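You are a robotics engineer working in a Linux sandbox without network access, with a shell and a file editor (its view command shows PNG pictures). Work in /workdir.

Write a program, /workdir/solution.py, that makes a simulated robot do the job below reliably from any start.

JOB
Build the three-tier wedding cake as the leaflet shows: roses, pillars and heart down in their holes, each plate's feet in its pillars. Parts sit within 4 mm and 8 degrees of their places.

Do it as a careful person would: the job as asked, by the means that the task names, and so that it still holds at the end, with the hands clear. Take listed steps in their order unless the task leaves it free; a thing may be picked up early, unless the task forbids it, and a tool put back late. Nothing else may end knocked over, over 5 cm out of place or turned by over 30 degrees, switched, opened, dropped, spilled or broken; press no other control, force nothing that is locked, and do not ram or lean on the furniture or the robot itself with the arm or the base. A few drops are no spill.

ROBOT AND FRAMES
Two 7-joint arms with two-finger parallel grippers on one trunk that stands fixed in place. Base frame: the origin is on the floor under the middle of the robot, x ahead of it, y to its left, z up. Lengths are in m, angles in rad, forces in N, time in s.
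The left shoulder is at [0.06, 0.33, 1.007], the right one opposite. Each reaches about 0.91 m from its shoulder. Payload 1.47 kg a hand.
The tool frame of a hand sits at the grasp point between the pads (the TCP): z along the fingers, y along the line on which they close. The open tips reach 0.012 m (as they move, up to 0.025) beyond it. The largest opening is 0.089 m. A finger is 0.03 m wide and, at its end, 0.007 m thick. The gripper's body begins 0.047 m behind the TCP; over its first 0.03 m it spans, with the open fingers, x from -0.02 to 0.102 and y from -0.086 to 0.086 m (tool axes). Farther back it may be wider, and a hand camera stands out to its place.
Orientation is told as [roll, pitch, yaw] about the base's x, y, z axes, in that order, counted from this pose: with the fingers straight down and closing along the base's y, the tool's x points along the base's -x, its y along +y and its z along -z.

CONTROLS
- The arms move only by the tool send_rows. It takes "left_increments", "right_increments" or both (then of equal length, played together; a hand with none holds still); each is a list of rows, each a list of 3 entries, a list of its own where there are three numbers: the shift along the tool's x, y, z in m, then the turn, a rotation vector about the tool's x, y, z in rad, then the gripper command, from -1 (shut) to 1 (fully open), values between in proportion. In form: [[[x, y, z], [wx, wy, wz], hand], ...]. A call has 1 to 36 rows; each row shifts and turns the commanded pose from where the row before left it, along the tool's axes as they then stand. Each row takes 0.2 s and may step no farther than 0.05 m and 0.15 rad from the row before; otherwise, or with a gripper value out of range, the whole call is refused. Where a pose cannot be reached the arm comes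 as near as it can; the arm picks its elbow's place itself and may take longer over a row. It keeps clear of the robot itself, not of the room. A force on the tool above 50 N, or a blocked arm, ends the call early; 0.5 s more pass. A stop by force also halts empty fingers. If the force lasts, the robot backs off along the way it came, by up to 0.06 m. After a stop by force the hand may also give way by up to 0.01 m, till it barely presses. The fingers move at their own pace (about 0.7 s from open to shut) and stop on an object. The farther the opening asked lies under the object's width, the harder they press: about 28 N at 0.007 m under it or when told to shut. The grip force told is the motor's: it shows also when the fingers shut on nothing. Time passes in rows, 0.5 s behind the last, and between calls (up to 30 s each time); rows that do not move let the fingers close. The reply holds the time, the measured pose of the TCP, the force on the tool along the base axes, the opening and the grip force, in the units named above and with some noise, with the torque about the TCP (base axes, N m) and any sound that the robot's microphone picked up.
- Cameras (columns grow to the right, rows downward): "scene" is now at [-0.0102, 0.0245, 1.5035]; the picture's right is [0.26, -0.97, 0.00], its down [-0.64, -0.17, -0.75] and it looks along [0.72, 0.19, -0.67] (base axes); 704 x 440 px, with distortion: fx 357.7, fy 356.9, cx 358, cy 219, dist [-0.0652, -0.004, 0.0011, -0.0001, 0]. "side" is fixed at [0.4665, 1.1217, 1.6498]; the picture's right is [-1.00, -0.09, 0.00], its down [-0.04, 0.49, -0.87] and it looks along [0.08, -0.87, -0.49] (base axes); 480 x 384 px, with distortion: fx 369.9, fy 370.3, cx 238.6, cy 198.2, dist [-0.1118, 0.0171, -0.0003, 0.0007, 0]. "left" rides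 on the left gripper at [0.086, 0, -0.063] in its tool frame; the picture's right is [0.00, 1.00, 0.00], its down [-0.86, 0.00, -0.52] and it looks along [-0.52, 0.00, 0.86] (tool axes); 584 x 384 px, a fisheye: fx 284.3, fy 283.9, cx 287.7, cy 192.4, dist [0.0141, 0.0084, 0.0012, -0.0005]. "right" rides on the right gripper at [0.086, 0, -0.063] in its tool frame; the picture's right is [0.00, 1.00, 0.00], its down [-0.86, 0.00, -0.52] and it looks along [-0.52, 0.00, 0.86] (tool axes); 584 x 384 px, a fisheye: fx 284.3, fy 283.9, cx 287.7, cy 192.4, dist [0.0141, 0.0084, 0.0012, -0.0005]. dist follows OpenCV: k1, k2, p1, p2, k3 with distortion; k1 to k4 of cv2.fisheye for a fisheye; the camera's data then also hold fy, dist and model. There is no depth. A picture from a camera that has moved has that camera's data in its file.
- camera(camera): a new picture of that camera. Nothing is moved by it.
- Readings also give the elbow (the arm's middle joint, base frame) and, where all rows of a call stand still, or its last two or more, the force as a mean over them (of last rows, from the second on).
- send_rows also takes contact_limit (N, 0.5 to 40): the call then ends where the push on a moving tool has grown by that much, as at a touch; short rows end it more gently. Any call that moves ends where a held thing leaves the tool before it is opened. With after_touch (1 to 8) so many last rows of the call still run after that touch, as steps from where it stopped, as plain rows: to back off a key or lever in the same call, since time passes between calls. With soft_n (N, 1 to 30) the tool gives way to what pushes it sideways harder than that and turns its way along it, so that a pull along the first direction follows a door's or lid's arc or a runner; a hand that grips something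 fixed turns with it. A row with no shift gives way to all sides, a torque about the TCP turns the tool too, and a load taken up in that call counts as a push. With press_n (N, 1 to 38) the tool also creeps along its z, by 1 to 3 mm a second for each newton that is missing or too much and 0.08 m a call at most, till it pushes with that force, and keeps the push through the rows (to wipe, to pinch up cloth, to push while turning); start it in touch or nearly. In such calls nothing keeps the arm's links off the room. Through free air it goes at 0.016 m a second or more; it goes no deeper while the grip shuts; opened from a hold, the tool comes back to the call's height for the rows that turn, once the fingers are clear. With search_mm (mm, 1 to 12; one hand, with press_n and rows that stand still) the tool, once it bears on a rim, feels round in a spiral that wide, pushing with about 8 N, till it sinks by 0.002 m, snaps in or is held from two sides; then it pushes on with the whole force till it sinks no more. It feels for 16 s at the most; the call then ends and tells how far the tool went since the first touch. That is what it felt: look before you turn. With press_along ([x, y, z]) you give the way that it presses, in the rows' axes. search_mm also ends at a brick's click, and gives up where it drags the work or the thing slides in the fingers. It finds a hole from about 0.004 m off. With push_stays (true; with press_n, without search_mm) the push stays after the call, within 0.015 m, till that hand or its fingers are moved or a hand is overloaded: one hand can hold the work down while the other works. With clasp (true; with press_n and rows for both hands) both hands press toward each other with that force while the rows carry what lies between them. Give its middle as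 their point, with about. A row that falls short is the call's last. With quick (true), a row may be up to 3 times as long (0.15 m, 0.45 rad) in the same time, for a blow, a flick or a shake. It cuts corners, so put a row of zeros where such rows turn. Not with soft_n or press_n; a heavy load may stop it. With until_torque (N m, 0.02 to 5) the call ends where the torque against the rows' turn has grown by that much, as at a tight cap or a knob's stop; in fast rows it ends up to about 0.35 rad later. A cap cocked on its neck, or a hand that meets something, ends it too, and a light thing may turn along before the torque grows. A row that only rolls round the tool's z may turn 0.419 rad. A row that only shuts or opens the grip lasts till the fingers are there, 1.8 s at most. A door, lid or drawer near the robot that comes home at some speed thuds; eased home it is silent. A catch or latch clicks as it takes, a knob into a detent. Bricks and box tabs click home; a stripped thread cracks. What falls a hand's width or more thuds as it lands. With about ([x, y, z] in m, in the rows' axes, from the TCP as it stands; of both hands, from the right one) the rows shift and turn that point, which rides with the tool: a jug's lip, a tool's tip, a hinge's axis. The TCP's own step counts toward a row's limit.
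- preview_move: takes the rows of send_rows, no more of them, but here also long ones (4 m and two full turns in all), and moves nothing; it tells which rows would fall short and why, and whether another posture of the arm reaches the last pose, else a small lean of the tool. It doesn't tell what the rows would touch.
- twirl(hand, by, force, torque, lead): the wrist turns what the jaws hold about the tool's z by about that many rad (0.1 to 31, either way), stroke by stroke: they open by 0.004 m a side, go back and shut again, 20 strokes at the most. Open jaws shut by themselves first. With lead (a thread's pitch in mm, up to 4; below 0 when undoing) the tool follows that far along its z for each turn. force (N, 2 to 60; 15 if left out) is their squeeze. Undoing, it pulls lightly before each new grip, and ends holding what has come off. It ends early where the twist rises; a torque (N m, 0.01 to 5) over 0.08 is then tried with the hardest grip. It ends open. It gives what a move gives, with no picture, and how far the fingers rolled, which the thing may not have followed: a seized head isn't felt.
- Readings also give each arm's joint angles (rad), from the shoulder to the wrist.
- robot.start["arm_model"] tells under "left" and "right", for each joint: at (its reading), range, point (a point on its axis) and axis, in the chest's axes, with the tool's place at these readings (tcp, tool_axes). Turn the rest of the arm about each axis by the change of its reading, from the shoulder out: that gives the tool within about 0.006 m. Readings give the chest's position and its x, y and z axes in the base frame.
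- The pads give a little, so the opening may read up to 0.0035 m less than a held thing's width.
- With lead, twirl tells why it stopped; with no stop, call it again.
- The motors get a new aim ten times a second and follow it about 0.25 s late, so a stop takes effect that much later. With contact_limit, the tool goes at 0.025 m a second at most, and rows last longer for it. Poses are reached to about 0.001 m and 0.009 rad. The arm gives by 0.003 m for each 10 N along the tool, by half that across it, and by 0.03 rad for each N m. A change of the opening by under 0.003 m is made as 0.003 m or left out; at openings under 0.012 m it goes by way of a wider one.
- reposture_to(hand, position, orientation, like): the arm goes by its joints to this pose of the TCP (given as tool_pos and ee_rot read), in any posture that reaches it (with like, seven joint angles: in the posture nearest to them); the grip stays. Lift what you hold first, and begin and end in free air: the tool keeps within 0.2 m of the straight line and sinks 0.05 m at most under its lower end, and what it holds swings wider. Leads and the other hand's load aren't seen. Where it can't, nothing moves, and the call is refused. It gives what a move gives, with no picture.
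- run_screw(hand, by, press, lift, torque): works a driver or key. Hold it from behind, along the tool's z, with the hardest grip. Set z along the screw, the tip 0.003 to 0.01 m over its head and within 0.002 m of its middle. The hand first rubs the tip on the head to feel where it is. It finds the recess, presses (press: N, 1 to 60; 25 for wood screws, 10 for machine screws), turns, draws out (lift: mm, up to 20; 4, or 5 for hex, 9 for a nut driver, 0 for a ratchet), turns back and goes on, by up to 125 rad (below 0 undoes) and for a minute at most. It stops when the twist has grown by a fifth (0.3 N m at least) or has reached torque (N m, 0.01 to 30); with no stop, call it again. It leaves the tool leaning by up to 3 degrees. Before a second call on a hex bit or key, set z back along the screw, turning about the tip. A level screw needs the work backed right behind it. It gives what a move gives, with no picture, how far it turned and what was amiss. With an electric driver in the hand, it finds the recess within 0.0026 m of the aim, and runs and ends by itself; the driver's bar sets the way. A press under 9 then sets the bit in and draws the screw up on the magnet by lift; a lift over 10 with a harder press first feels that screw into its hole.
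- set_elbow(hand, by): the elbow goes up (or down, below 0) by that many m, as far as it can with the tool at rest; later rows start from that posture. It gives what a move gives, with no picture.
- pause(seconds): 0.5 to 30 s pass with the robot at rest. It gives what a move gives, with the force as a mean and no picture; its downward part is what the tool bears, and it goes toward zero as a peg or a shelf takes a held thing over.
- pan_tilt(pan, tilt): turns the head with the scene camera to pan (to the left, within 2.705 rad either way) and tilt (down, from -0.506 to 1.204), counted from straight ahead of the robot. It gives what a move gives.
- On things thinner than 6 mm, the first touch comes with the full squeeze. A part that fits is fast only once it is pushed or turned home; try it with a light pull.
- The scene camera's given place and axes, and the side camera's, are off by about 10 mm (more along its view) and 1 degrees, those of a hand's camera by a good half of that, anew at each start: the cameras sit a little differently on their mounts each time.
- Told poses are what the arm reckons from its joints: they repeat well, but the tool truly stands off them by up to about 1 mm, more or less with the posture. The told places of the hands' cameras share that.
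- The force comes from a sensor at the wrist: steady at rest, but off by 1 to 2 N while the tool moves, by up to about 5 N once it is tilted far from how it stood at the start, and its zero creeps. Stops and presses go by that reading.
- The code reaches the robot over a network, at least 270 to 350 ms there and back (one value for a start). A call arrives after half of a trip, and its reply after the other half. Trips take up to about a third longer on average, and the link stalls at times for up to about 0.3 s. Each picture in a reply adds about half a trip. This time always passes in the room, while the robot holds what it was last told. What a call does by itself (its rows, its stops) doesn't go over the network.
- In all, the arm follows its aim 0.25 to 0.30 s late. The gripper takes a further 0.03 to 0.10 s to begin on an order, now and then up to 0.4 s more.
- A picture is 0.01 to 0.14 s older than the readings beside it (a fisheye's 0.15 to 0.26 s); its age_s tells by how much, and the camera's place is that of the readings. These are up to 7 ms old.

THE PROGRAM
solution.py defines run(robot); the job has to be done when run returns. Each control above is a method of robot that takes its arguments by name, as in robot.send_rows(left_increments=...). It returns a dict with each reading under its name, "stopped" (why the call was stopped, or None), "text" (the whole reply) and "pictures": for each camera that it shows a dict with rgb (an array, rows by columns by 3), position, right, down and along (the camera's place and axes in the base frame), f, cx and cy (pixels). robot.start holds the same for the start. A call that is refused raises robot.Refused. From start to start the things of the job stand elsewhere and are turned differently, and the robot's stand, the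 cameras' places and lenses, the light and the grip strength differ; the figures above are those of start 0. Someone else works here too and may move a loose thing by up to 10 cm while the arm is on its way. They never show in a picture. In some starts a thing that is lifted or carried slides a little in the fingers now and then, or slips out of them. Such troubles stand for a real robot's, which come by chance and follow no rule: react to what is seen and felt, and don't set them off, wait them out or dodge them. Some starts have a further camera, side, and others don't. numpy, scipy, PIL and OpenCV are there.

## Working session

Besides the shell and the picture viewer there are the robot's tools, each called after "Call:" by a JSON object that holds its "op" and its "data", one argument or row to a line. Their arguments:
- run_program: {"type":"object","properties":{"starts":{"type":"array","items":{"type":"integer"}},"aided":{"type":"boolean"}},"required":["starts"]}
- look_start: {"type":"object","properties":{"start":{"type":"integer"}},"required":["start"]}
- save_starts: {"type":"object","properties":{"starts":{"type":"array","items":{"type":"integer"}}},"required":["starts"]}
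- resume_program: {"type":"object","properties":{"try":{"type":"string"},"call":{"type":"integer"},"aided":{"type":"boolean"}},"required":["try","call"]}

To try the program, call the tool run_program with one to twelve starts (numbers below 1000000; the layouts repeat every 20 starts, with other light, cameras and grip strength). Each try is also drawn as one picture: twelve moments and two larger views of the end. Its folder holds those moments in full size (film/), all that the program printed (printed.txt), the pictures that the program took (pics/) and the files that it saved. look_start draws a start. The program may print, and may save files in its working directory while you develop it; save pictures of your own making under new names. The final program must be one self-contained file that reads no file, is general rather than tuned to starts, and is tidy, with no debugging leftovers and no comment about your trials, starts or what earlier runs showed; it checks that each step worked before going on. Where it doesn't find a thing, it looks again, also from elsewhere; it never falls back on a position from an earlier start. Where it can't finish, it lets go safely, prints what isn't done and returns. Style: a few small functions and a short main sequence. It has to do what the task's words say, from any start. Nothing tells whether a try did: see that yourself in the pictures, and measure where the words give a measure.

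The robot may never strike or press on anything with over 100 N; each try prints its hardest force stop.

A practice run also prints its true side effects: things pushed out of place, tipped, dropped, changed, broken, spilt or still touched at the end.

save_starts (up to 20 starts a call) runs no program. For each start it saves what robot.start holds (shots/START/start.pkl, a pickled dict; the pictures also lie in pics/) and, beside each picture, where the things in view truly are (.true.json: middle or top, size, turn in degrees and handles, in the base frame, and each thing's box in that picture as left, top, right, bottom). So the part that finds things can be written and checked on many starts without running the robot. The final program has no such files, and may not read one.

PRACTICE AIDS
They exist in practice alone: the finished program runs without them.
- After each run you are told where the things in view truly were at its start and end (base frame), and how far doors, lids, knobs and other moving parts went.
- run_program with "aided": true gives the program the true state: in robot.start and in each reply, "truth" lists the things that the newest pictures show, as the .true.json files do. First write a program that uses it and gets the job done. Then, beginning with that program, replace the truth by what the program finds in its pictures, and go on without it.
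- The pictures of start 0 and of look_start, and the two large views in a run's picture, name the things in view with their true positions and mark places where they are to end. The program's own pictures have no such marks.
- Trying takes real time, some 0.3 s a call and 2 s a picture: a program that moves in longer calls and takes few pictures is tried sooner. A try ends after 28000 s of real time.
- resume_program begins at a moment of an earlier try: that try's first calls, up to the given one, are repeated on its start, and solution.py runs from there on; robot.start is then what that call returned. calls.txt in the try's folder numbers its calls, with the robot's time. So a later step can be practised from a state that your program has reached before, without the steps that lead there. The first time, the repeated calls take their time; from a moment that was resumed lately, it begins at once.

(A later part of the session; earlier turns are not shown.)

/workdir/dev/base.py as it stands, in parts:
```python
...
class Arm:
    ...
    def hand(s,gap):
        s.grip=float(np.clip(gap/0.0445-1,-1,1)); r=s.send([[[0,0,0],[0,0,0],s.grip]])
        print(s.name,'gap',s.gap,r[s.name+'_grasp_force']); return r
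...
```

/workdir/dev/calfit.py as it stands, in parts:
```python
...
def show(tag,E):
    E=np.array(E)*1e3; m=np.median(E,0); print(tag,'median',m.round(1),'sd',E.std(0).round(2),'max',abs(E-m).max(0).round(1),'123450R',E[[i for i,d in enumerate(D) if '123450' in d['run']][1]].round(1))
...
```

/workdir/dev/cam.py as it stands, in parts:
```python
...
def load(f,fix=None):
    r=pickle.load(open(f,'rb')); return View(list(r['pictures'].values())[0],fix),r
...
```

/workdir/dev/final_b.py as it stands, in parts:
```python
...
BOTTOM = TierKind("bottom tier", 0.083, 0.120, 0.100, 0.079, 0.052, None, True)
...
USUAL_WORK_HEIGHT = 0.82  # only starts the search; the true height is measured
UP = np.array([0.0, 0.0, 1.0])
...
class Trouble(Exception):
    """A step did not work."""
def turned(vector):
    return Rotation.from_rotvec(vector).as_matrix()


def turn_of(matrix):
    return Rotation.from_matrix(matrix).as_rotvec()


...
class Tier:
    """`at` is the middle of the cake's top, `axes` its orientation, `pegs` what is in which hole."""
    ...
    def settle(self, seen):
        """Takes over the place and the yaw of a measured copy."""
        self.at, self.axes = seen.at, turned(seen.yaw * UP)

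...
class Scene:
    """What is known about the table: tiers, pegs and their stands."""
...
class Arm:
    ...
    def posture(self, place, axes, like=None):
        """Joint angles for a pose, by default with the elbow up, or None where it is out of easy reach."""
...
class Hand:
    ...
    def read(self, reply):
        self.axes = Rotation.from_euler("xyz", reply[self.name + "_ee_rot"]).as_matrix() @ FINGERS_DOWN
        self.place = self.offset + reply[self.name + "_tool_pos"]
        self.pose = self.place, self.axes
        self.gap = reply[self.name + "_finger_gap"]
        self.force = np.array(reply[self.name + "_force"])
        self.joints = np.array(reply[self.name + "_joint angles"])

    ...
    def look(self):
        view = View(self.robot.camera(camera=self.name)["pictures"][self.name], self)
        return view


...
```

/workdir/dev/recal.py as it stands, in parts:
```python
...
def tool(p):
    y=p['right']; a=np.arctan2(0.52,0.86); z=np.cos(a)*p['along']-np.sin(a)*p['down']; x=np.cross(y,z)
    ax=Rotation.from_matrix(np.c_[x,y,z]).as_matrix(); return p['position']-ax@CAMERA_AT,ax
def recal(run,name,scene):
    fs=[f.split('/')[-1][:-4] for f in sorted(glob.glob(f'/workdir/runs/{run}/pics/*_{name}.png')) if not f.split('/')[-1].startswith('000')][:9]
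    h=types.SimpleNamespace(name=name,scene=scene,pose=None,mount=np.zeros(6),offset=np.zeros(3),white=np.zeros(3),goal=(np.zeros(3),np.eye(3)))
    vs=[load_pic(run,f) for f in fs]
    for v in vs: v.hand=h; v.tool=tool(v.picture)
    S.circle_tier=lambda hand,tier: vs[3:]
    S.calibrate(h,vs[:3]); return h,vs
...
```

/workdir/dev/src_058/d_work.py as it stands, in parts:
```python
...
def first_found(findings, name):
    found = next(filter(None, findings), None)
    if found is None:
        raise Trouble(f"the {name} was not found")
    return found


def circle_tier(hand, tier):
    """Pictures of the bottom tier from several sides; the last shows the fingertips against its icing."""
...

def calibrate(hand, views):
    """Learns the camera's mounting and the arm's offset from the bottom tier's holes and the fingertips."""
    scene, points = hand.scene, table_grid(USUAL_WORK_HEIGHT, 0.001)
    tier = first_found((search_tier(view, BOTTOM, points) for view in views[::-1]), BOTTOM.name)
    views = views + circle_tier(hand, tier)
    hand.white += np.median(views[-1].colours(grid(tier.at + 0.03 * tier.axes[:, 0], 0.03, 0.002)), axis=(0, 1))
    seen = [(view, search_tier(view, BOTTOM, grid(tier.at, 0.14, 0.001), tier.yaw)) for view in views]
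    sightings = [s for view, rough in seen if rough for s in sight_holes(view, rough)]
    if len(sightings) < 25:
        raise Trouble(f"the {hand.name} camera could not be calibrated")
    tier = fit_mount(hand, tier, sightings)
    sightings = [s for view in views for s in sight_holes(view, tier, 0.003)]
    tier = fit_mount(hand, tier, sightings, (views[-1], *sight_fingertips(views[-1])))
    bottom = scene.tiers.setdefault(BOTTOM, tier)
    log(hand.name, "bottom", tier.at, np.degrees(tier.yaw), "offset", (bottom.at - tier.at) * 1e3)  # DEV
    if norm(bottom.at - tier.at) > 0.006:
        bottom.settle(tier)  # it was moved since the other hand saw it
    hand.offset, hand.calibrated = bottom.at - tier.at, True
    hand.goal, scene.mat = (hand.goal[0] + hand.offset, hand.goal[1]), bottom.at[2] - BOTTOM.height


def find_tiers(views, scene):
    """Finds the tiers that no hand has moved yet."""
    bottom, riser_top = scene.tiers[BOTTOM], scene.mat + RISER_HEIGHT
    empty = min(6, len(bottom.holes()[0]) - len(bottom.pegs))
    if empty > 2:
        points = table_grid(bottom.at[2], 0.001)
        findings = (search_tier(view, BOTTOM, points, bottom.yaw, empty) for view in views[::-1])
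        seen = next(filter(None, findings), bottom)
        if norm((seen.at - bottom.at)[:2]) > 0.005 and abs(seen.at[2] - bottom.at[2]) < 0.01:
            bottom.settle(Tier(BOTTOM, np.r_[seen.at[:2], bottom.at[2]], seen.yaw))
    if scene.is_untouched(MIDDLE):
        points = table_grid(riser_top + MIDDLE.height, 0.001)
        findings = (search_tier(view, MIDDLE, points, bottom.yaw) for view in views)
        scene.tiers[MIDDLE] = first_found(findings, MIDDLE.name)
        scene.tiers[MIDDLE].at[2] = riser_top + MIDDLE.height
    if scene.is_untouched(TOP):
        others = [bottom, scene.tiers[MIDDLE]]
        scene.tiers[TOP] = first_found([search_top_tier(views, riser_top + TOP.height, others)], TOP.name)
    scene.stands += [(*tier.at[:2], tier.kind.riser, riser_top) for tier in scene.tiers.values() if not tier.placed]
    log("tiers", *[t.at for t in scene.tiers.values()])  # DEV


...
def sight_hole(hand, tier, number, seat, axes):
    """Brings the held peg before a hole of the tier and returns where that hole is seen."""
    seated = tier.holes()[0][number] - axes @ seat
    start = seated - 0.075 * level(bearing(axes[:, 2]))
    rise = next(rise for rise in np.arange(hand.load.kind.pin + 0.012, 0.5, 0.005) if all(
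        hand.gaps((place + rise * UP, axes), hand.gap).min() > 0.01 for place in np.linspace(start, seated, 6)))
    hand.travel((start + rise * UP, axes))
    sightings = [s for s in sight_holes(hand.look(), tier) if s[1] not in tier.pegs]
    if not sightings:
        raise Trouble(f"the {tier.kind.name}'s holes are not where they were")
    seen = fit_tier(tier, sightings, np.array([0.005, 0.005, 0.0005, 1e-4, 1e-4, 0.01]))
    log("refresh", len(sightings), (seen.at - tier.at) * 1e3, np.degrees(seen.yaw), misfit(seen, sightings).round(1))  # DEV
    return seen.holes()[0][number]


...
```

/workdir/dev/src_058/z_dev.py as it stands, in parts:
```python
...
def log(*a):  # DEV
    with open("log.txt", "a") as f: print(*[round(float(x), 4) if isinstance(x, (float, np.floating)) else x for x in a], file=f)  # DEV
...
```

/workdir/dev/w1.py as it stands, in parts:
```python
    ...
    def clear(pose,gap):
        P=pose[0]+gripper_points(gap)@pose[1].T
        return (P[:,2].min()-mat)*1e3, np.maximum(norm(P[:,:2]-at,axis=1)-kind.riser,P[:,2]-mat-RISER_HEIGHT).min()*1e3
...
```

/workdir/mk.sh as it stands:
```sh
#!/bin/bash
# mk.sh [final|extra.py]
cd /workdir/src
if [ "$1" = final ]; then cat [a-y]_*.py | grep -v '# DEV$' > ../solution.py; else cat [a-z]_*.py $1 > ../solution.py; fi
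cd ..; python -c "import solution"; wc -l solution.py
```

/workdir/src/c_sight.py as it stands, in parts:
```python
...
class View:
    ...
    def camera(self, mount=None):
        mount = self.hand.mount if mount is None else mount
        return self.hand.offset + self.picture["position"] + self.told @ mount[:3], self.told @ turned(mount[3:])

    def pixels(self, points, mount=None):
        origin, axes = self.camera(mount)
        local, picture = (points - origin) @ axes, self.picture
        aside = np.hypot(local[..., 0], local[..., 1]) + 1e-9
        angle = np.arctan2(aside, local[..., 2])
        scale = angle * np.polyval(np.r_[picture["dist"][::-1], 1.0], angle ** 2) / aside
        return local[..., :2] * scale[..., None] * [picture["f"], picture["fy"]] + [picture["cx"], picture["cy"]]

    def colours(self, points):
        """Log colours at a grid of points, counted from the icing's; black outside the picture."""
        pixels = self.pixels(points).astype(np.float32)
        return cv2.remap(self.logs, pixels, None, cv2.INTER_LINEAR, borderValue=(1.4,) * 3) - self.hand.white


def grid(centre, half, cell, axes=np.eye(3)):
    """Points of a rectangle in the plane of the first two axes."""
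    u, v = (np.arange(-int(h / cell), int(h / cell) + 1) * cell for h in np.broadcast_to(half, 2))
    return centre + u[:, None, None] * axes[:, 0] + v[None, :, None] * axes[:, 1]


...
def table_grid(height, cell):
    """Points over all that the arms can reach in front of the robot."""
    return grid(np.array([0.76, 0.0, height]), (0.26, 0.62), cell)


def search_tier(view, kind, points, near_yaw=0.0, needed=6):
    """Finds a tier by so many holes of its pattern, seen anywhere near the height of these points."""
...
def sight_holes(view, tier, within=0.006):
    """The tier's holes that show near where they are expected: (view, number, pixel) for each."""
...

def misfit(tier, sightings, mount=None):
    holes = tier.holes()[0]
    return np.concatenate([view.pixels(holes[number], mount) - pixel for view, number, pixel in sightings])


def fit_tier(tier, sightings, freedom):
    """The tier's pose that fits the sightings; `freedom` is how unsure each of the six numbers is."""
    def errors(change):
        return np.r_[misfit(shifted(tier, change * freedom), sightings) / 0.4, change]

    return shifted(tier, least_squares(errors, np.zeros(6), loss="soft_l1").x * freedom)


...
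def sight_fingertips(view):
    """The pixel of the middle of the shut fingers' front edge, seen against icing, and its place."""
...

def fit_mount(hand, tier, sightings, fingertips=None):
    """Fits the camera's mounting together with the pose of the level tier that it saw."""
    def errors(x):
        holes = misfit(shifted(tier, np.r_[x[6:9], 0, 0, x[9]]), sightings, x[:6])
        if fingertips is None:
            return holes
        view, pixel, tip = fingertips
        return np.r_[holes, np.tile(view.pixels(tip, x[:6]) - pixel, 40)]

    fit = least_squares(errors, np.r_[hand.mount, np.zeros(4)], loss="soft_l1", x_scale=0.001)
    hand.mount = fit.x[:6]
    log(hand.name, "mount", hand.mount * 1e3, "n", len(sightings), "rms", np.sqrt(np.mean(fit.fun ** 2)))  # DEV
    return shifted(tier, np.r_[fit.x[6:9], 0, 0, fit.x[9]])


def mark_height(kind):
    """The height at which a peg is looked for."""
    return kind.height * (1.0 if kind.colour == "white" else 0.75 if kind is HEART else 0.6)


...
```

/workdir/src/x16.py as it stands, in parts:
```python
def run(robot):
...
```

```bash
cd /workdir; cat src/e_tier.py src/z_dev.py; cat dev/calfit.py dev/cache.py dev/ends.py
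```

```text
# ---------------------------------------------------------------- tiers

SLOWLY = dict(step=0.004, turn=0.04)
LIFT = 0.05  # how far a tier is lifted before it is carried
HOVER = 0.012  # how far over its seat a tier is lined up


class Rim:
    """The place on a standing tier's plate where a hand takes it, and the hand's poses there.

    The riser is so low that the hand has to come in steeply, with the fingers passing beside the cake.
    """

    BITE = 0.027  # how far the lower finger's inner edge reaches past the rim

    def __init__(self, hand, tier, heading=radians(32), steep=radians(34), bite=BITE):
        self.kind, self.side, self.heading = tier.kind, hand.side, -hand.side * heading
        self.steep, self.bite, self.gap = steep, bite, max(0.016, 0.0085 + self.BITE * np.tan(steep))
        plate, cake = tier.kind.plate, tier.kind.cake + 0.0024
        reach = self.BITE * np.cos(steep) + self.gap * np.sin(steep)
        slant = np.arccos((plate ** 2 + reach ** 2 - cake ** 2) / (2 * plate * reach))
        self.inward = level(self.heading - self.side * slant)
        self.span = plate + tier.kind.riser - 0.003
        beside = level(self.heading - self.side * np.pi / 2)
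        self.edge = tier.at - tier.kind.height * UP + (self.span - plate) * self.inward + 0.002 * beside
        self.lean = self.slide = self.push = self.swing = 0.0  # of the plate, and of the fingers on the plate

    def pose(self, tip=0.0, rise=0.0, gap=PLATE_THICKNESS, pitch=0.0):
        """The lower finger under the rim, with the plate tipped over the riser's far edge."""
        tipped = turned(np.cross(UP, self.inward) * tip)
        rim = self.edge - (self.span - self.slide - self.push) * tipped @ self.inward + rise * UP
        axes = tipped @ aim(self.heading - self.side * self.swing, np.pi / 2 - pitch, -self.side * np.pi / 2)
        return rim - axes @ [-FINGER_HALF_WIDTH, -self.side * gap / 2, tip_length(gap) - self.bite], axes

    def around(self):
        """The open fingers over and under the rim, as the plate rests now."""
        return self.pose(self.lean, -0.0025 if self.lean else -0.0015, self.gap, self.steep)


def watch(hand, target):
    """Takes up a pose that shows a tier's top at this place."""
    hand.travel(facing(target, aim(hand.heading_to(target), radians(52)), 0.21, up=13))
    hand.set_gap(0.0)


def measure_tier(view, tier, loose=False):
    """A tier's pose from a view of it. Only a loose one may lean or stand at another height."""
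    rough = search_tier(view, tier.kind, grid(tier.at, 0.11, 0.001), tier.yaw) if tier.kind.pillars else None
    if rough:
        tier = shifted(tier, np.r_[(rough.at - tier.at) * [1, 1, loose], 0, 0, rough.yaw - tier.yaw])
    rise, lean = (0.005, 0.05) if loose and rough else (0.0002, 1e-4)
    for within in (0.007 if rough else 0.02, 0.004):
        sightings = sight_holes(view, tier, within)
        if not sightings:
            raise Trouble(f"the {tier.kind.name} is not where it should be")
        tier = fit_tier(tier, sightings, np.array([0.01, 0.01, rise, lean, lean, 0.05]))
    if not tier.kind.pillars:
        tier.axes = turned((garland_yaw(view, tier) - tier.yaw) * UP) @ tier.axes
    log("measured", tier.kind.name, tier.at, np.degrees(turn_of(tier.axes)), len(sightings), abs(misfit(tier, sightings)).max())  # DEV
    return tier


def measure_sockets(view, below, pillar):
    """The middle of the four pillars' tops."""
    shifts = grid(pillar.height * UP, 0.026, 0.0003)
    score = np.mean([socket_score(view, pillar, hole + shifts) for hole in below.pillar_holes()], axis=0)
    value, shift = peak(score * (norm(shifts[..., :2], axis=-1) < 0.01), shifts)
    log("sockets", value, shift * 1e3)  # DEV
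    if value < 0.35:
        raise Trouble(f"the {pillar.name}s are not where they should be")
    return below.at + shift


def slid_off(tier, downhill, lean):
    """A copy of a tier that has slid this way till it rests on its riser's edge and the mat."""
    kind, turn = tier.kind, np.cross(UP, downhill) * lean
    edge = kind.riser * downhill - kind.height * UP
    top = (RISER_HEIGHT / np.sin(lean) - kind.plate) * downhill + kind.height * UP
    return shifted(tier, np.r_[edge + turned(turn) @ top, turn])


def measure_lean(view, tier):
    """The pose of a tier that leans on its riser, or None if it stands on it."""
    poses = [slid_off(tier, level(radians(angle)), radians(lean))
             for angle, lean in product(range(0, 360, 3), np.arange(11, 26, 0.5))]
    best = max([tier] + poses, key=lambda pose: outline_score(view, pose))
    log("lean", outline_score(view, best), outline_score(view, tier), best.at, np.degrees([np.arccos(best.axes[2, 2]), bearing(best.axes[:, 2])]))  # DEV
    if best is tier:
        return None
    sightings = sight_holes(view, best, 0.012)
    if not sightings:
        raise Trouble(f"the {tier.kind.name} is not at its riser any more")
    return fit_tier(best, sightings, np.array([0.005, 0.005, 0.002, 0.03, 0.03, 0.2]))


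def choose_rim(hand, tier):
    """Looks at a waiting tier. Returns where to take it, and the hand's pose for that."""
    view = hand.look()
    leaning = tier.handled and measure_lean(view, tier)
    if not leaning:
        tier.settle(measure_tier(view, tier))
        rim = Rim(hand, tier)
        return rim, rim.around()
    options, tilt = [], leaning.axes @ turned(-leaning.yaw * UP)
    for heading, steep, bite in product(radians((32, 38, 44, 50)), radians((4, 10, 16, 22, 28)), (0.016, 0.012)):
        rim = Rim(hand, tier, heading, steep, bite)
        place, axes = rim.around()
        entry = leaning.at + tilt @ (place - tier.at - 0.002 * rim.inward), tilt @ axes
        gaps = hand.gaps(entry, rim.gap, tier)
        if gaps[0] > 0.002 and gaps.min() > -0.004 and hand.arm.posture(*entry) is not None:
            options.append((min(gaps.min(), 0.002) + bite / 2 - 0.01 * (heading + steep), rim, entry))
    if not options:
        raise Trouble(f"the {tier.kind.name} lies too low for the fingers")
    log("leaning", leaning.at, np.degrees([np.arccos(leaning.axes[2, 2]), bearing(leaning.axes[:, 2]), leaning.yaw]), [(np.degrees([o[1].heading, o[1].steep]).round().tolist(), o[1].bite, round(float(hand.gaps(o[2], o[1].gap, tier).min()) * 1e3, 1)) for o in sorted(options, key=lambda o: -o[0])[:3]])  # DEV
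    return max(options, key=lambda option: option[0])[1:]


def reach_rim(hand, rim, entry):
    """Brings the fingers over and under the rim."""
    place, axes = entry
    outside = place + 0.027 * axes[:, 0]
    hand.set_gap(rim.gap)
    hand.travel((outside + 0.1 * UP, axes))
    hand.move((outside, axes), step=0.015)
    hand.move(entry, step=0.003)
    hand.look()  # DEV


def tip_tier(hand, rim):
    """Tips the pinched tier up on its riser's far edge."""
    hand.move(rim.pose(np.arcsin(0.026 / rim.span)), **SLOWLY)
    if hand.gap < 0.002:
        raise Trouble(f"the {rim.kind.name}'s rim was not gripped")


def lean_tier(hand, rim):
    """Slides the tipped tier over its riser's edge till it leans on the mat."""
    rim.lean, rim.steep, rim.gap = np.arcsin(0.024 / rim.kind.plate), radians(3), 0.012
    slide = rim.span - 2 * rim.kind.plate + RISER_HEIGHT / np.sin(rim.lean)
    rim.slide = slide / 2
    hand.move(rim.pose(rim.lean - radians(1.5)), **SLOWLY)
    rim.slide = slide


def let_rest(hand, rim):
    """Lets go of the leaning tier, with the strain taken off its plate first."""
    hand.move(rim.pose(rim.lean, 0.002), **SLOWLY)
    hand.release(rim.gap)


def deepen_bite(hand, rim):
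    """Takes the leaning tier's rim again over its whole width, till a trial lift leaves it firm."""
    for push in 0.095 * rim.kind.plate + np.array([0.0, 0.003, 0.006]):
        let_rest(hand, rim)
        hand.look()  # DEV
        poses, grips = [], [(rim.push, rim.swing, rim.bite), (push, radians(12), rim.BITE)]
        for rim.push, rim.swing, rim.bite in np.linspace(*grips, 4):
            poses.append(rim.around())
        hand.move(*poses, step=0.002, turn=0.025)
        hand.look()  # DEV
        hand.opening = 0.0
        hand.move(rim.pose(rim.lean))
        if not -0.00035 < hand.gap - PLATE_THICKNESS < 0.0007:
            raise Trouble(f"the {rim.kind.name}'s rim does not lie flat between the fingers")
        hand.move(rim.pose(rim.lean / 2, 0.02), **SLOWLY)
        log("NOTE bite", push, hand.gap) if push > 0.096 * rim.kind.plate or hand.gap > 0.0042 else None  # DEV
        if hand.gap < 0.0044:
            return


def lift_tier(hand, tier, rim):
    """Pinches the rim and lifts the tier level. Returns where it is likely to be then."""
    kind, tier.handled = tier.kind, True
    hand.set_gap(0.0)
    tip_tier(hand, rim)
    if kind is MIDDLE or rim.bite < rim.BITE:  # the first pinch is too small for the weight
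        lean_tier(hand, rim)
        deepen_bite(hand, rim)
    hand.move(rim.pose(rise=LIFT), **SLOWLY)
    if not 0.002 < hand.gap < 0.0052:
        hand.look()  # DEV
        raise Trouble(f"the {kind.name} is not held firmly")
    plate = tier.at + (rim.slide + rim.push + 0.008) * rim.inward + (LIFT - kind.height) * UP
    outline = box_points((-kind.plate, kind.plate), (-kind.plate, kind.plate), (-FOOT_LENGTH, 0.0))
    outline = plate + outline[norm(outline[:, :2], axis=1) < kind.plate + 0.005]
    hand.load, hand.load_points = tier, (outline - hand.place) @ hand.axes
    return Tier(kind, plate + kind.height * UP, tier.yaw + hand.side * radians(6))


def put_back(hand, rim):
    """Rests the tier on its riser again, if the fingers still have it, and draws them out."""
    hand.set_gap(0.0)
    if hand.gap > 0.002:
        if hand.load:
            hand.carry(rim.pose(rise=LIFT))
        if not rim.lean:
            tip_tier(hand, rim)
            lean_tier(hand, rim)
        let_rest(hand, rim)
        hand.move(rim.around(), **SLOWLY)
    hand.release(rim.gap)
    hand.move((hand.goal[0] + 0.027 * hand.goal[1][:, 0], hand.goal[1]), step=0.006)
    hand.move(hand.raised(0.1), step=0.015)


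def bringing(hand, tier, goal, rise):
    """The hand's pose that brings the tier it holds to so far over a goal."""
    turn = goal.axes @ tier.axes.T
    return goal.at + rise * UP - turn @ (tier.at - hand.goal[0]), turn @ hand.goal[1]


def hover_tier(hand, helper, goal, over_hand):
    """Steers the held tier to just over a goal by the other hand's camera.

    A single hole doesn't tell its height; that is taken to be `over_hand` above the hand's.
    """
    for _ in range(2):
        expected = Tier(goal.kind, np.r_[goal.at[:2], hand.place[2] + over_hand], goal.yaw)
        seen = measure_tier(helper.look(), expected, loose=True)
        log("  held", (hand.axes.T @ (seen.at - hand.place) * 1e3).round(1))  # DEV
        hand.move(bringing(hand, seen, goal, HOVER), step=0.004, turn=0.02)


def seat_tier(hand, helper, lifted, goal):
    """Lowers the held tier's feet into the sockets and lets go. Returns the tier as it is seen then."""
    hand.carry(bringing(hand, lifted, goal, 2 * HOVER))
    hand.look()  # DEV
    over_hand = goal.kind.height - PLATE_THICKNESS / 2
    for offset in probe_offsets()[:1] + probe_offsets()[:13]:
        hover_tier(hand, helper, shifted(goal, np.r_[offset, 0, 0, 0]), over_hand)
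        hovering = hand.goal
        hand.follow(between(hovering, hand.raised(-HOVER - 0.003), 0.001, 1), contact_limit=4)
        short = hand.place[2] - hovering[0][2] + HOVER
        log("tier down", short * 1e3)  # DEV
        if short < FOOT_LENGTH / 2:
            hand.set_gap(0.014)
            seen = measure_tier(helper.look(), goal, loose=True)
            log("tier error", (seen.at - goal.at) * 1e3)  # DEV
            if norm(seen.at - goal.at) < 0.0035 and norm(turn_of(seen.axes @ goal.axes.T)[:2]) < radians(1.5):
                return seen
            hand.set_gap(0.0)
        elif short > FOOT_LENGTH - 0.001:  # the feet stand on the pillars' rims, which tells their height
            over_hand -= min(short - FOOT_LENGTH - 0.0005, 0.003)
        hand.move(hovering, **SLOWLY)
    raise Trouble(f"the {goal.kind.name}'s feet did not go into the pillars")


def place_tier(hands, tier, below, pillar):
    """Stands a tier on the pillars of the one below, or else back on its riser."""
    if tier.placed:
        return
    log("=== tier", tier.kind.name)  # DEV
    hand, helper = nearer_first(hands, tier.at)
    watch(hand, tier.at)
    watch(helper, below.at + (pillar.height + tier.kind.height - 0.005) * UP)
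    goal = Tier(tier.kind, measure_sockets(helper.look(), below, pillar) + tier.kind.height * UP, below.yaw)
    rim, entry = choose_rim(hand, tier)
    reach_rim(hand, rim, entry)
    try:
        seen = seat_tier(hand, helper, lift_tier(hand, tier, rim), goal)
    except Trouble:
        put_back(hand, rim)
        raise
    tier.settle(seen)
    tier.at[2], tier.placed = goal.at[2], True
    hand.release(0.014)
    outward = level(bearing(hand.place - tier.at))
    hand.move((hand.goal[0] + 0.05 * outward, hand.goal[1]), step=0.008)
    if norm(measure_tier(helper.look(), tier, loose=True).at - tier.at) > 0.004:
        raise Trouble(f"the {tier.kind.name} shifted as the hand left it")
    checkpoint(hands, tier.kind.name)  # DEV


# ---------------------------------------------------------------- the job

ATTEMPTS = 6


def build(hands, scene):
    """The leaflet's steps in their order. Steps that are done already are passed over."""
    bottom, middle, top = (scene.tiers[kind] for kind in (BOTTOM, MIDDLE, TOP))
    fill_holes(hands, bottom, {0: RED, 1: PINK, 2: PINK, 3: PINK, 4: PINK})
    fill_holes(hands, bottom, dict.fromkeys(range(5, 9), LONG))
    place_tier(hands, middle, bottom, LONG)
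    fill_holes(hands, middle, dict.fromkeys(range(4), YELLOW))
    fill_holes(hands, middle, dict.fromkeys(range(4, 8), SHORT))
    place_tier(hands, top, middle, SHORT)
    fill_holes(hands, top, {0: HEART})


def withdraw(robot, hands):
    """Opens the fingers a little and takes both hands away."""
    for hand in hands:
        with suppress(Trouble, robot.Refused):
            hand.release(max(hand.opening, hand.gap + 0.01))
            hand.rest(back_out=0.04)


def report(scene):
    undone = [f"{scene.left_over(kind)} x {kind.name}" for kind in PEG_KINDS if scene.left_over(kind)]
    undone += [kind.name for kind in (MIDDLE, TOP) if not scene.is_placed(kind)]
    print("Not in place: " + ", ".join(undone) if undone else "The cake is built.")


def run(robot):
    if RESUME: return run_resumed(robot)  # DEV
    scene = Scene()
    hands = [Hand(robot, name, scene) for name in ("left", "right")]
    for attempt in range(ATTEMPTS):
        try:
            survey(hands, scene, attempt)
            build(hands, scene)
            break
        except (Trouble, robot.Refused) as trouble:
            print("Trouble:", trouble)
            log("TROUBLE", trouble)  # DEV
            for hand in hands: hand.look()  # DEV
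            robot.camera(camera="scene")  # DEV
        finally:
            withdraw(robot, hands)
    report(scene)


import pickle  # DEV
np.set_printoptions(precision=4, suppress=True, linewidth=220)  # DEV
KEPT = [0]  # DEV
def log(*a):  # DEV
    with open("log.txt", "a") as f: print(*[round(float(x), 4) if isinstance(x, (float, np.floating)) else x for x in a], file=f)  # DEV
def keep(hand, view):  # DEV
    KEPT[0] += 1; log("   picture", KEPT[0], hand.name)  # DEV
    pickle.dump(dict(picture=view.picture, name=hand.name, pose=hand.pose, gap=hand.gap, mount=hand.mount, offset=hand.offset, white=hand.white), open("v%03d.pkl" % KEPT[0], "wb"))  # DEV
RESUME = None  # DEV
def checkpoint(hands, name):  # DEV
    sc = hands[0].scene  # DEV
    d = dict(mat=sc.mat, stands=sc.stands, tiers=[(t.kind.name, t.at, t.axes, t.placed, {n: k.name for n, k in t.pegs.items()}) for t in sc.tiers.values()], pegs=[(p.kind.name, p.at, p.yaw) for p in sc.pegs],  # DEV
             hands=[(h.mount, h.offset, h.white, h.opening, h.arm.__dict__) for h in hands])  # DEV
    pickle.dump(d, open("state_%s.pkl" % name.replace(" ", "_"), "wb")); log("CHECKPOINT", name, max(h.reply["clock"] for h in hands))  # DEV
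def resumed(robot):  # DEV
    import base64; d = pickle.loads(base64.b64decode(RESUME)); sc = Scene(); sc.mat, sc.stands = d["mat"], d["stands"]  # DEV
    K = {k.name: k for k in (RED, PINK, YELLOW, LONG, SHORT, HEART, BOTTOM, MIDDLE, TOP)}  # DEV
    for n, at, axes, placed, pegs in d["tiers"]: t = sc.tiers[K[n]] = Tier(K[n], at, 0); t.axes, t.placed, t.pegs = axes, placed, {i: K[k] for i, k in pegs.items()}; t.handled = placed and n != BOTTOM.name  # DEV
    for n, at, yaw in d["pegs"]: p = Peg(K[n], at); p.yaw = yaw; sc.pegs.append(p)  # DEV
    sc.stands = [s for s in sc.stands if s[2] != 0.035] + [(*t.at[:2], t.kind.riser, sc.mat + RISER_HEIGHT) for t in sc.tiers.values() if not t.placed]  # DEV
    hands, reply = [], robot.pause(seconds=0.5)  # DEV
    for name, (mount, offset, white, opening, arm) in zip(("left", "right"), d["hands"]):  # DEV
        h = Hand.__new__(Hand); h.robot, h.name, h.scene, h.mount, h.offset, h.white, h.opening = robot, name, sc, mount, offset, white, opening  # DEV
        h.calibrated = True; h.arm = Arm.__new__(Arm); h.arm.__dict__ = arm; h.side = h.arm.side; h.load, h.load_points = None, np.zeros((0, 3)); h.read(reply); h.goal = h.pose; hands.append(h)  # DEV
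    return hands  # DEV
def run_resumed(robot):  # DEV
    hands = resumed(robot); scene = hands[0].scene  # DEV
    for attempt in range(ATTEMPTS):  # DEV
        try:  # DEV
            if attempt: survey(hands, scene, attempt)  # DEV
            build(hands, scene); break  # DEV
        except (Trouble, robot.Refused) as trouble:  # DEV
            print("Trouble:", trouble); log("TROUBLE", trouble)  # DEV
            for hand in hands: hand.look()  # DEV
            robot.camera(camera="scene")  # DEV
        finally:  # DEV
            withdraw(robot, hands)  # DEV
    report(scene)  # DEV
import sys; sys.path.insert(0,'/workdir/dev')
from recal import *
import pickle
D=pickle.load(open('/workdir/dev/cal.pkl','rb'))
def fit(d,sp,sr,prior=True,attool=True,st=0.3):
    v=d['view']; v.hand=types.SimpleNamespace(offset=np.zeros(3))
    def err(x):
        R=turned(x[9]*UP); e=[]
        for (o,a),(tp,ta),at,ax,n,mx in d['seen']:
            turn=a@turned(x[3:6])@a.T; p=o+a@x[:3]+turn@(at-o); r=turn_of(turn@ax@R.T)
            e+=[(p-x[6:9]+(np.cross(r,tp-p) if attool else 0))/sp,r/radians(sr)]
        e.append((v.pixels(d['tips'][1],x[:6])-d['tips'][0])/st)
        if prior: e+=[x[:3]/0.005,x[3:6]/radians(0.45)]
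        return np.concatenate(e)
    return least_squares(err,np.r_[d['old'],d['at'],d['yaw']],x_scale=0.001).x
def show(tag,E):
    E=np.array(E)*1e3; m=np.median(E,0); print(tag,'median',m.round(1),'sd',E.std(0).round(2),'max',abs(E-m).max(0).round(1),'123450R',E[[i for i,d in enumerate(D) if '123450' in d['run']][1]].round(1))
if __name__=='__main__':
    print('worst pnp px',np.percentile([s[5] for d in D for s in d['seen']],[50,95,100]))
    show('present        ',[d['at']-d['true'] for d in D])
    for sp,sr,at in((.0006,.15,True),(.0006,.15,False),(.0006,.3,True),(.0006,.07,True),(.001,.1,False),(.001,.05,False)):
        show('%g %g %d'%(sp*1e3,sr,at),[fit(d,sp,sr,True,at)[6:9]-d['true'] for d in D])
import sys; sys.path.insert(0,'/workdir/dev')
from recal import *
import pickle,json
from multiprocessing import Pool
S.log=lambda *a:0
def job(run):
    out=[]
    lay=int(run.split('start')[1])%20
    T=[t for t in json.load(open(glob.glob('/workdir/shots/%d/pics/*scene*.true.json'%lay)[0]))['things'] if t['name'].startswith('bottom')][0]
    for n in('left','right'):
        sc=Scene(); h,vs=recal(run,n,sc); tier=sc.tiers[BOTTOM]; tips=sight_fingertips(vs[-1]); old=h.mount.copy(); seen=[]
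        h.mount=np.zeros(6)
        for v in vs:
            r=search_tier(v,BOTTOM,grid(tier.at,0.14,0.001),tier.yaw)
            if r:
                s=sight_holes(v,r)
                if len(s)>=6:
                    f=fit_tier(r,s,np.array([.05,.05,.05,.1,.1,.1])); seen.append((v.camera(),v.tool,f.at,f.axes,len(s),abs(misfit(f,s)).max()))
        v=vs[-1]; v.logs=None; v.picture['rgb']=None; v.hand=None
        out.append(dict(run=run,n=n,seen=seen,tips=tips,view=v,old=old,at=tier.at,yaw=tier.yaw,true=np.r_[T['centre'][:2],0.8212]))
    return out
if __name__=='__main__':
    runs=[r for r,_ in pickle.load(open('/workdir/dev/tipstat.pkl','rb'))]
    pickle.dump(sum(Pool(2).map(job,runs),[]),open('/workdir/dev/cal.pkl','wb'))
import sys,glob,cv2,numpy as np
ds=sorted(glob.glob('/workdir/runs/%s_start*'%sys.argv[1]), key=lambda d:int(d.split('start')[1]))
tiles=[]
for d in ds:
    im=cv2.imread(sorted(glob.glob(d+'/film/*'))[-1]); h,w=im.shape[:2]
    c=im[int(.14*h):int(.72*h),int(.26*w):int(.66*w)]
    c=cv2.resize(c,(400,int(400*c.shape[0]/c.shape[1])),interpolation=cv2.INTER_CUBIC)
    c=np.clip(c*(210/np.percentile(c,99)),0,255).astype(np.uint8)
    cv2.putText(c,d.split('_')[-1],(4,18),0,0.6,(0,255,255),2); tiles.append(c)
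while len(tiles)%4: tiles.append(tiles[0]*0)
cv2.imwrite('/workdir/dev/m.png',np.vstack([np.hstack(tiles[i:i+4]) for i in range(0,len(tiles),4)])); print(h,w)
```

```bash
cd /workdir; ./mk.sh; python dev/calfit.py; cat dev/recal.py; python dev/ends.py 058; ls runs | tail -15
```

```text
1363 solution.py
worst pnp px [0.1  0.19 0.39]
present         median [0.7 0.1 0.1] sd [0.84 0.99 0.93] max [2.8 3.  4. ] 123450R [-2.1  3.1  4. ]
0.6 0.15 1 median [ 1.1  0.2 -0.2] sd [0.85 0.99 0.75] max [2.8 2.9 2.6] 123450R [-0.8  3.   2.4]
0.6 0.15 0 median [ 1.   0.2 -0. ] sd [0.85 0.96 0.93] max [2.6 2.9 3.7] 123450R [-1.5  3.1  3.7]
0.6 0.3 1 median [ 1.1  0.2 -0.2] sd [0.85 0.99 0.75] max [2.9 2.8 2.6] 123450R [-0.7  2.9  2.4]
0.6 0.07 1 median [ 1.2  0.2 -0.3] sd [0.86 1.   0.75] max [2.8 3.1 2.7] 123450R [-1.   3.3  2.4]
1 0.1 0 median [ 1.1  0.2 -0. ] sd [0.88 0.99 1.04] max [2.7 3.1 3.6] 123450R [-1.6  3.3  3.6]
1 0.05 0 median [1.1 0.2 0. ] sd [0.89 1.01 1.04] max [2.9 3.2 3.6] 123450R [-1.8  3.4  3.7]
import sys,glob,types,numpy as np
sys.path.insert(0,'/workdir/dev'); sys.path.insert(0,'/workdir')
import solution as S
from pic import *
np.set_printoptions(precision=2,suppress=True,linewidth=200)
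def tool(p):
    y=p['right']; a=np.arctan2(0.52,0.86); z=np.cos(a)*p['along']-np.sin(a)*p['down']; x=np.cross(y,z)
    ax=Rotation.from_matrix(np.c_[x,y,z]).as_matrix(); return p['position']-ax@CAMERA_AT,ax
def recal(run,name,scene):
    fs=[f.split('/')[-1][:-4] for f in sorted(glob.glob(f'/workdir/runs/{run}/pics/*_{name}.png')) if not f.split('/')[-1].startswith('000')][:9]
    h=types.SimpleNamespace(name=name,scene=scene,pose=None,mount=np.zeros(6),offset=np.zeros(3),white=np.zeros(3),goal=(np.zeros(3),np.eye(3)))
    vs=[load_pic(run,f) for f in fs]
    for v in vs: v.hand=h; v.tool=tool(v.picture)
    S.circle_tier=lambda hand,tier: vs[3:]
    S.calibrate(h,vs[:3]); return h,vs
if __name__=='__main__':
    for r in sys.argv[1:]:
      for d in sorted(glob.glob('/workdir/runs/'+r+'*')):
        run=d.split('/')[-1]; sc=Scene(); out=run
        for n in('left','right'):
            h,vs=recal(run,n,sc); out+=' | %s %s'%((h.mount[:3]*1e3).round(1),np.degrees(h.mount[3:]).round(1))
        print(out,'off',(h.offset*1e3).round(1),(sc.tiers[BOTTOM].at*1e3).round(1))
400 640
057_start78
057_start79
058_start123450
058_start15558
058_start2716
058_start31020
058_start318895
058_start4573
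058_start471105
058_start60014
058_start666699
058_start77731
058_start840077
058_start905312
059_start123450
```

View /workdir/dev/m.png

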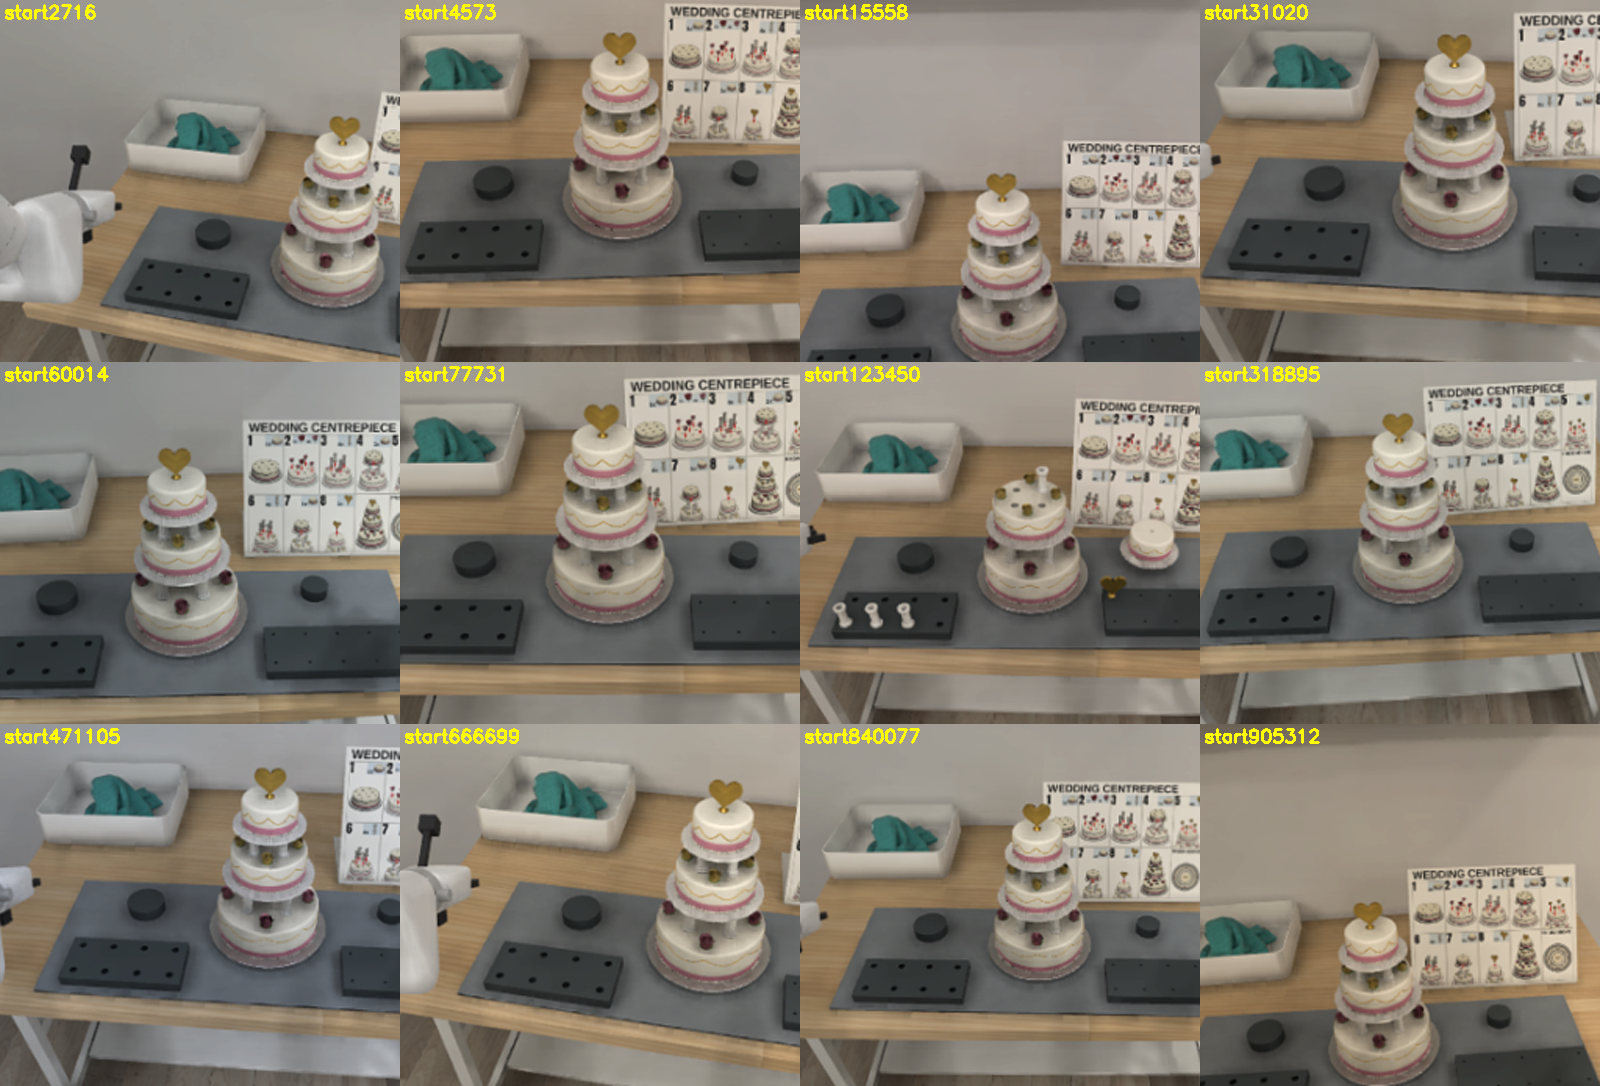

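```bash
cd /workdir; cp -r src dev/src_059; python - <<'EOF'
import re
p='src/c_sight.py'; s=open(p).read()
old=s[s.index('def fit_mount('):s.index('def mark_height(')]
new='''def fit_mount(findings, last):
    """The camera's mounting and the level tier's pose that the (view, tier) pairs and the fingertips agree on.

    What they disagree by is counted at the tool, where the arm's readings are a little off in each posture.
    """
    (pixel, tip), rough = sight_fingertips(last), findings[-1][1]

    def errors(x):
        rows = [x[:3] / 0.005, x[3:6] / radians(0.45), (last.pixels(tip, x[:6]) - pixel) / 0.3]
        for view, seen in findings:
            (told_at, told), (origin, axes) = view.camera(), view.camera(x[:6])
            place = origin + axes @ told.T @ (seen.at - told_at)
            twist = turn_of(axes @ told.T @ seen.axes @ turned(-x[9] * UP))
            rows += [(place - x[6:9] + np.cross(twist, view.tool[0] - place)) / 0.0006, twist / radians(0.15)]
        return np.concatenate(rows)

    fit = least_squares(errors, np.r_[np.zeros(6), rough.at, rough.yaw], x_scale=0.001)
    log(last.hand.name, "mount", fit.x[:6] * 1e3, "n", len(findings), "rms", np.sqrt(np.mean(fit.fun ** 2)), "max", abs(fit.fun).max())  # DEV
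    return fit.x[:6], Tier(rough.kind, fit.x[6:9], fit.x[9])


'''
s=s.replace(old,new)
s=s.replace('''def misfit(tier, sightings, mount=None):
    holes = tier.holes()[0]
    return np.concatenate([view.pixels(holes[number], mount) - pixel for view, number, pixel in sightings])
''','''def misfit(tier, sightings):
    holes = tier.holes()[0]
    return np.concatenate([view.pixels(holes[number]) - pixel for view, number, pixel in sightings])
''')
open(p,'w').write(s)
p='src/d_work.py'; s=open(p).read()
old=s[s.index('def calibrate('):s.index('def find_tiers(')]
new='''def locate_freely(view, near):
    """The bottom tier's whole pose from one view alone, or None where too few of its holes show."""
    rough = search_tier(view, BOTTOM, grid(near.at, 0.14, 0.001), near.yaw)
    sightings = sight_holes(view, rough) if rough else []
    return fit_tier(rough, sightings, np.repeat([0.05, 0.1], 3)) if len(sightings) >= 6 else None


def calibrate(hand, views):
    """Learns the camera's mounting and the arm's offset from the bottom tier's holes and the fingertips."""
    scene, points = hand.scene, table_grid(USUAL_WORK_HEIGHT, 0.001)
    tier = first_found((search_tier(view, BOTTOM, points) for view in views[::-1]), BOTTOM.name)
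    views = views + circle_tier(hand, tier)
    hand.white += np.median(views[-1].colours(grid(tier.at + 0.03 * tier.axes[:, 0], 0.03, 0.002)), axis=(0, 1))
    findings = [(view, seen) for view in views if (seen := locate_freely(view, tier))]
    if len(findings) < 4:
        raise Trouble(f"the {hand.name} camera could not be calibrated")
    hand.mount, tier = fit_mount(findings, views[-1])
    bottom = scene.tiers.setdefault(BOTTOM, tier)
    log(hand.name, "bottom", tier.at, np.degrees(tier.yaw), "offset", (bottom.at - tier.at) * 1e3)  # DEV
    follow_bottom(bottom, tier)
    hand.offset, hand.calibrated = bottom.at - tier.at, True
    hand.goal, scene.mat = (hand.goal[0] + hand.offset, hand.goal[1]), bottom.at[2] - BOTTOM.height


'''
s=s.replace(old,new)
open(p,'w').write(s)
EOF
grep -n "moved\|someone" -ri runs/05[0-9]*/printed.txt | head; ls runs/058_start123450; python --version; cat runs/058_start123450/printed.txt | head -30
```

```text
calls.txt
film
film.png
pics
printed.txt
solution.py
Python 3.13.15
Trouble: the bottom tier's holes are not where they were
Trouble: the middle tier's holes are not where they were
Trouble: the middle tier's holes are not where they were
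Trouble: the middle tier's holes are not where they were
Trouble: the middle tier's holes are not where they were
Trouble: the middle tier's holes are not where they were
Not in place: 1 x heart, 3 x short pillar, top tier
```

```bash
cd /workdir; python - <<'EOF'
p='src/d_work.py'; s=open(p).read()
s=s.replace('''def calibrate(hand, views):''','''def track_bottom(bottom, seen, noise):
    """Takes over where the bottom tier is seen, if it has been moved by more than the noise."""
    if norm((seen.at - bottom.at)[:2]) > noise and abs(seen.at[2] - bottom.at[2]) < 0.01:
        bottom.settle(Tier(BOTTOM, np.r_[seen.at[:2], bottom.at[2]], seen.yaw))


def calibrate(hand, views):''')
s=s.replace("    follow_bottom(bottom, tier)\n","    track_bottom(bottom, tier, 0.01)\n")
s=s.replace('''        seen = next(filter(None, findings), bottom)
        if norm((seen.at - bottom.at)[:2]) > 0.005 and abs(seen.at[2] - bottom.at[2]) < 0.01:
            bottom.settle(Tier(BOTTOM, np.r_[seen.at[:2], bottom.at[2]], seen.yaw))
''','''        track_bottom(bottom, next(filter(None, findings), bottom), 0.005)
''')
s=s.replace('''    sightings = [s for s in sight_holes(hand.look(), tier) if s[1] not in tier.pegs]
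    if not sightings:
        raise Trouble(f"the {tier.kind.name}'s holes are not where they were")
''','''    view = hand.look()
    findings = ([s for s in sight_holes(view, tier, within) if s[1] not in tier.pegs] for within in (0.006, 0.014))
    sightings = first_found(findings, f"hole in the {tier.kind.name}")
''')
open(p,'w').write(s)
EOF
./mk.sh; cat > dev/recal_all.py <<'EOF'
import sys; sys.path.insert(0,'/workdir/dev')
from recal import *
import pickle,json
from multiprocessing import Pool
L=[]
S.log=lambda *a:L.append(a)
def job(run):
    lay=int(run.split('start')[1])%20
    T=[t for t in json.load(open(glob.glob('/workdir/shots/%d/pics/*scene*.true.json'%lay)[0]))['things'] if t['name'].startswith('bottom')][0]
    sc=Scene(); out=[]
    for n in('left','right'):
        L.clear(); h,vs=recal(run,n,sc); m=[a for a in L if a[1]=='mount'][0]
        out.append(np.r_[(sc.tiers[BOTTOM].at-h.offset-np.r_[T['centre'][:2],0.8212])*1e3,m[4],m[6],m[8],h.mount[:3]*1e3,np.degrees(h.mount[3:])])
    return out
if __name__=='__main__':
    runs=[r for r,_ in pickle.load(open('/workdir/dev/tipstat.pkl','rb'))]
    R=np.array(Pool(2).map(job,runs))
    for i,n in enumerate(('left','right')): print(n,'mean',R[:,i].mean(0),'\n sd',R[:,i].std(0),'\n min',R[:,i].min(0),'\n max',R[:,i].max(0))
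    o=R[:,0,:3]-R[:,1,:3]; print('offset sd',o.std(0),'max',abs(o).max(0),'xy max',norm(o[:,:2],axis=1).max())
EOF
time python dev/recal_all.py
```

```text
1376 solution.py
left mean [ 0.97 -0.04 -0.    9.    0.55  1.79 -0.17 -0.75  1.22 -0.05  0.01 -0.1 ] 
 sd [1.22 0.85 0.54 0.   0.1  0.5  3.72 4.03 5.61 0.33 0.34 0.31] 
 min [ -4.18  -1.66  -1.27   9.     0.36   1.09  -7.66  -9.58 -10.1   -0.63  -0.92  -0.83] 
 max [ 3.39  2.23  0.87  9.    0.88  3.34  8.18  8.35 13.92  0.8   1.02  0.65]
right mean [ 0.93  0.58 -0.47  8.35  0.64  2.18 -1.26 -0.85 -0.54 -0.08 -0.    0.06] 
 sd [1.18 1.21 0.81 0.48 0.16 0.76 2.86 3.46 7.4  0.37 0.43 0.28] 
 min [ -3.29  -2.59  -2.66   8.     0.39   1.09  -7.35  -7.53 -14.77  -0.74  -0.69  -0.47] 
 max [ 2.73  3.03  2.39  9.    1.08  3.95  6.3   8.77 15.87  0.81  1.31  0.69]
offset sd [1.54 1.26 1.  ] max [4.94 4.36 2.92] xy max 5.074020049834461
real	0m32.456s
user	0m59.843s
sys	0m4.103s
```

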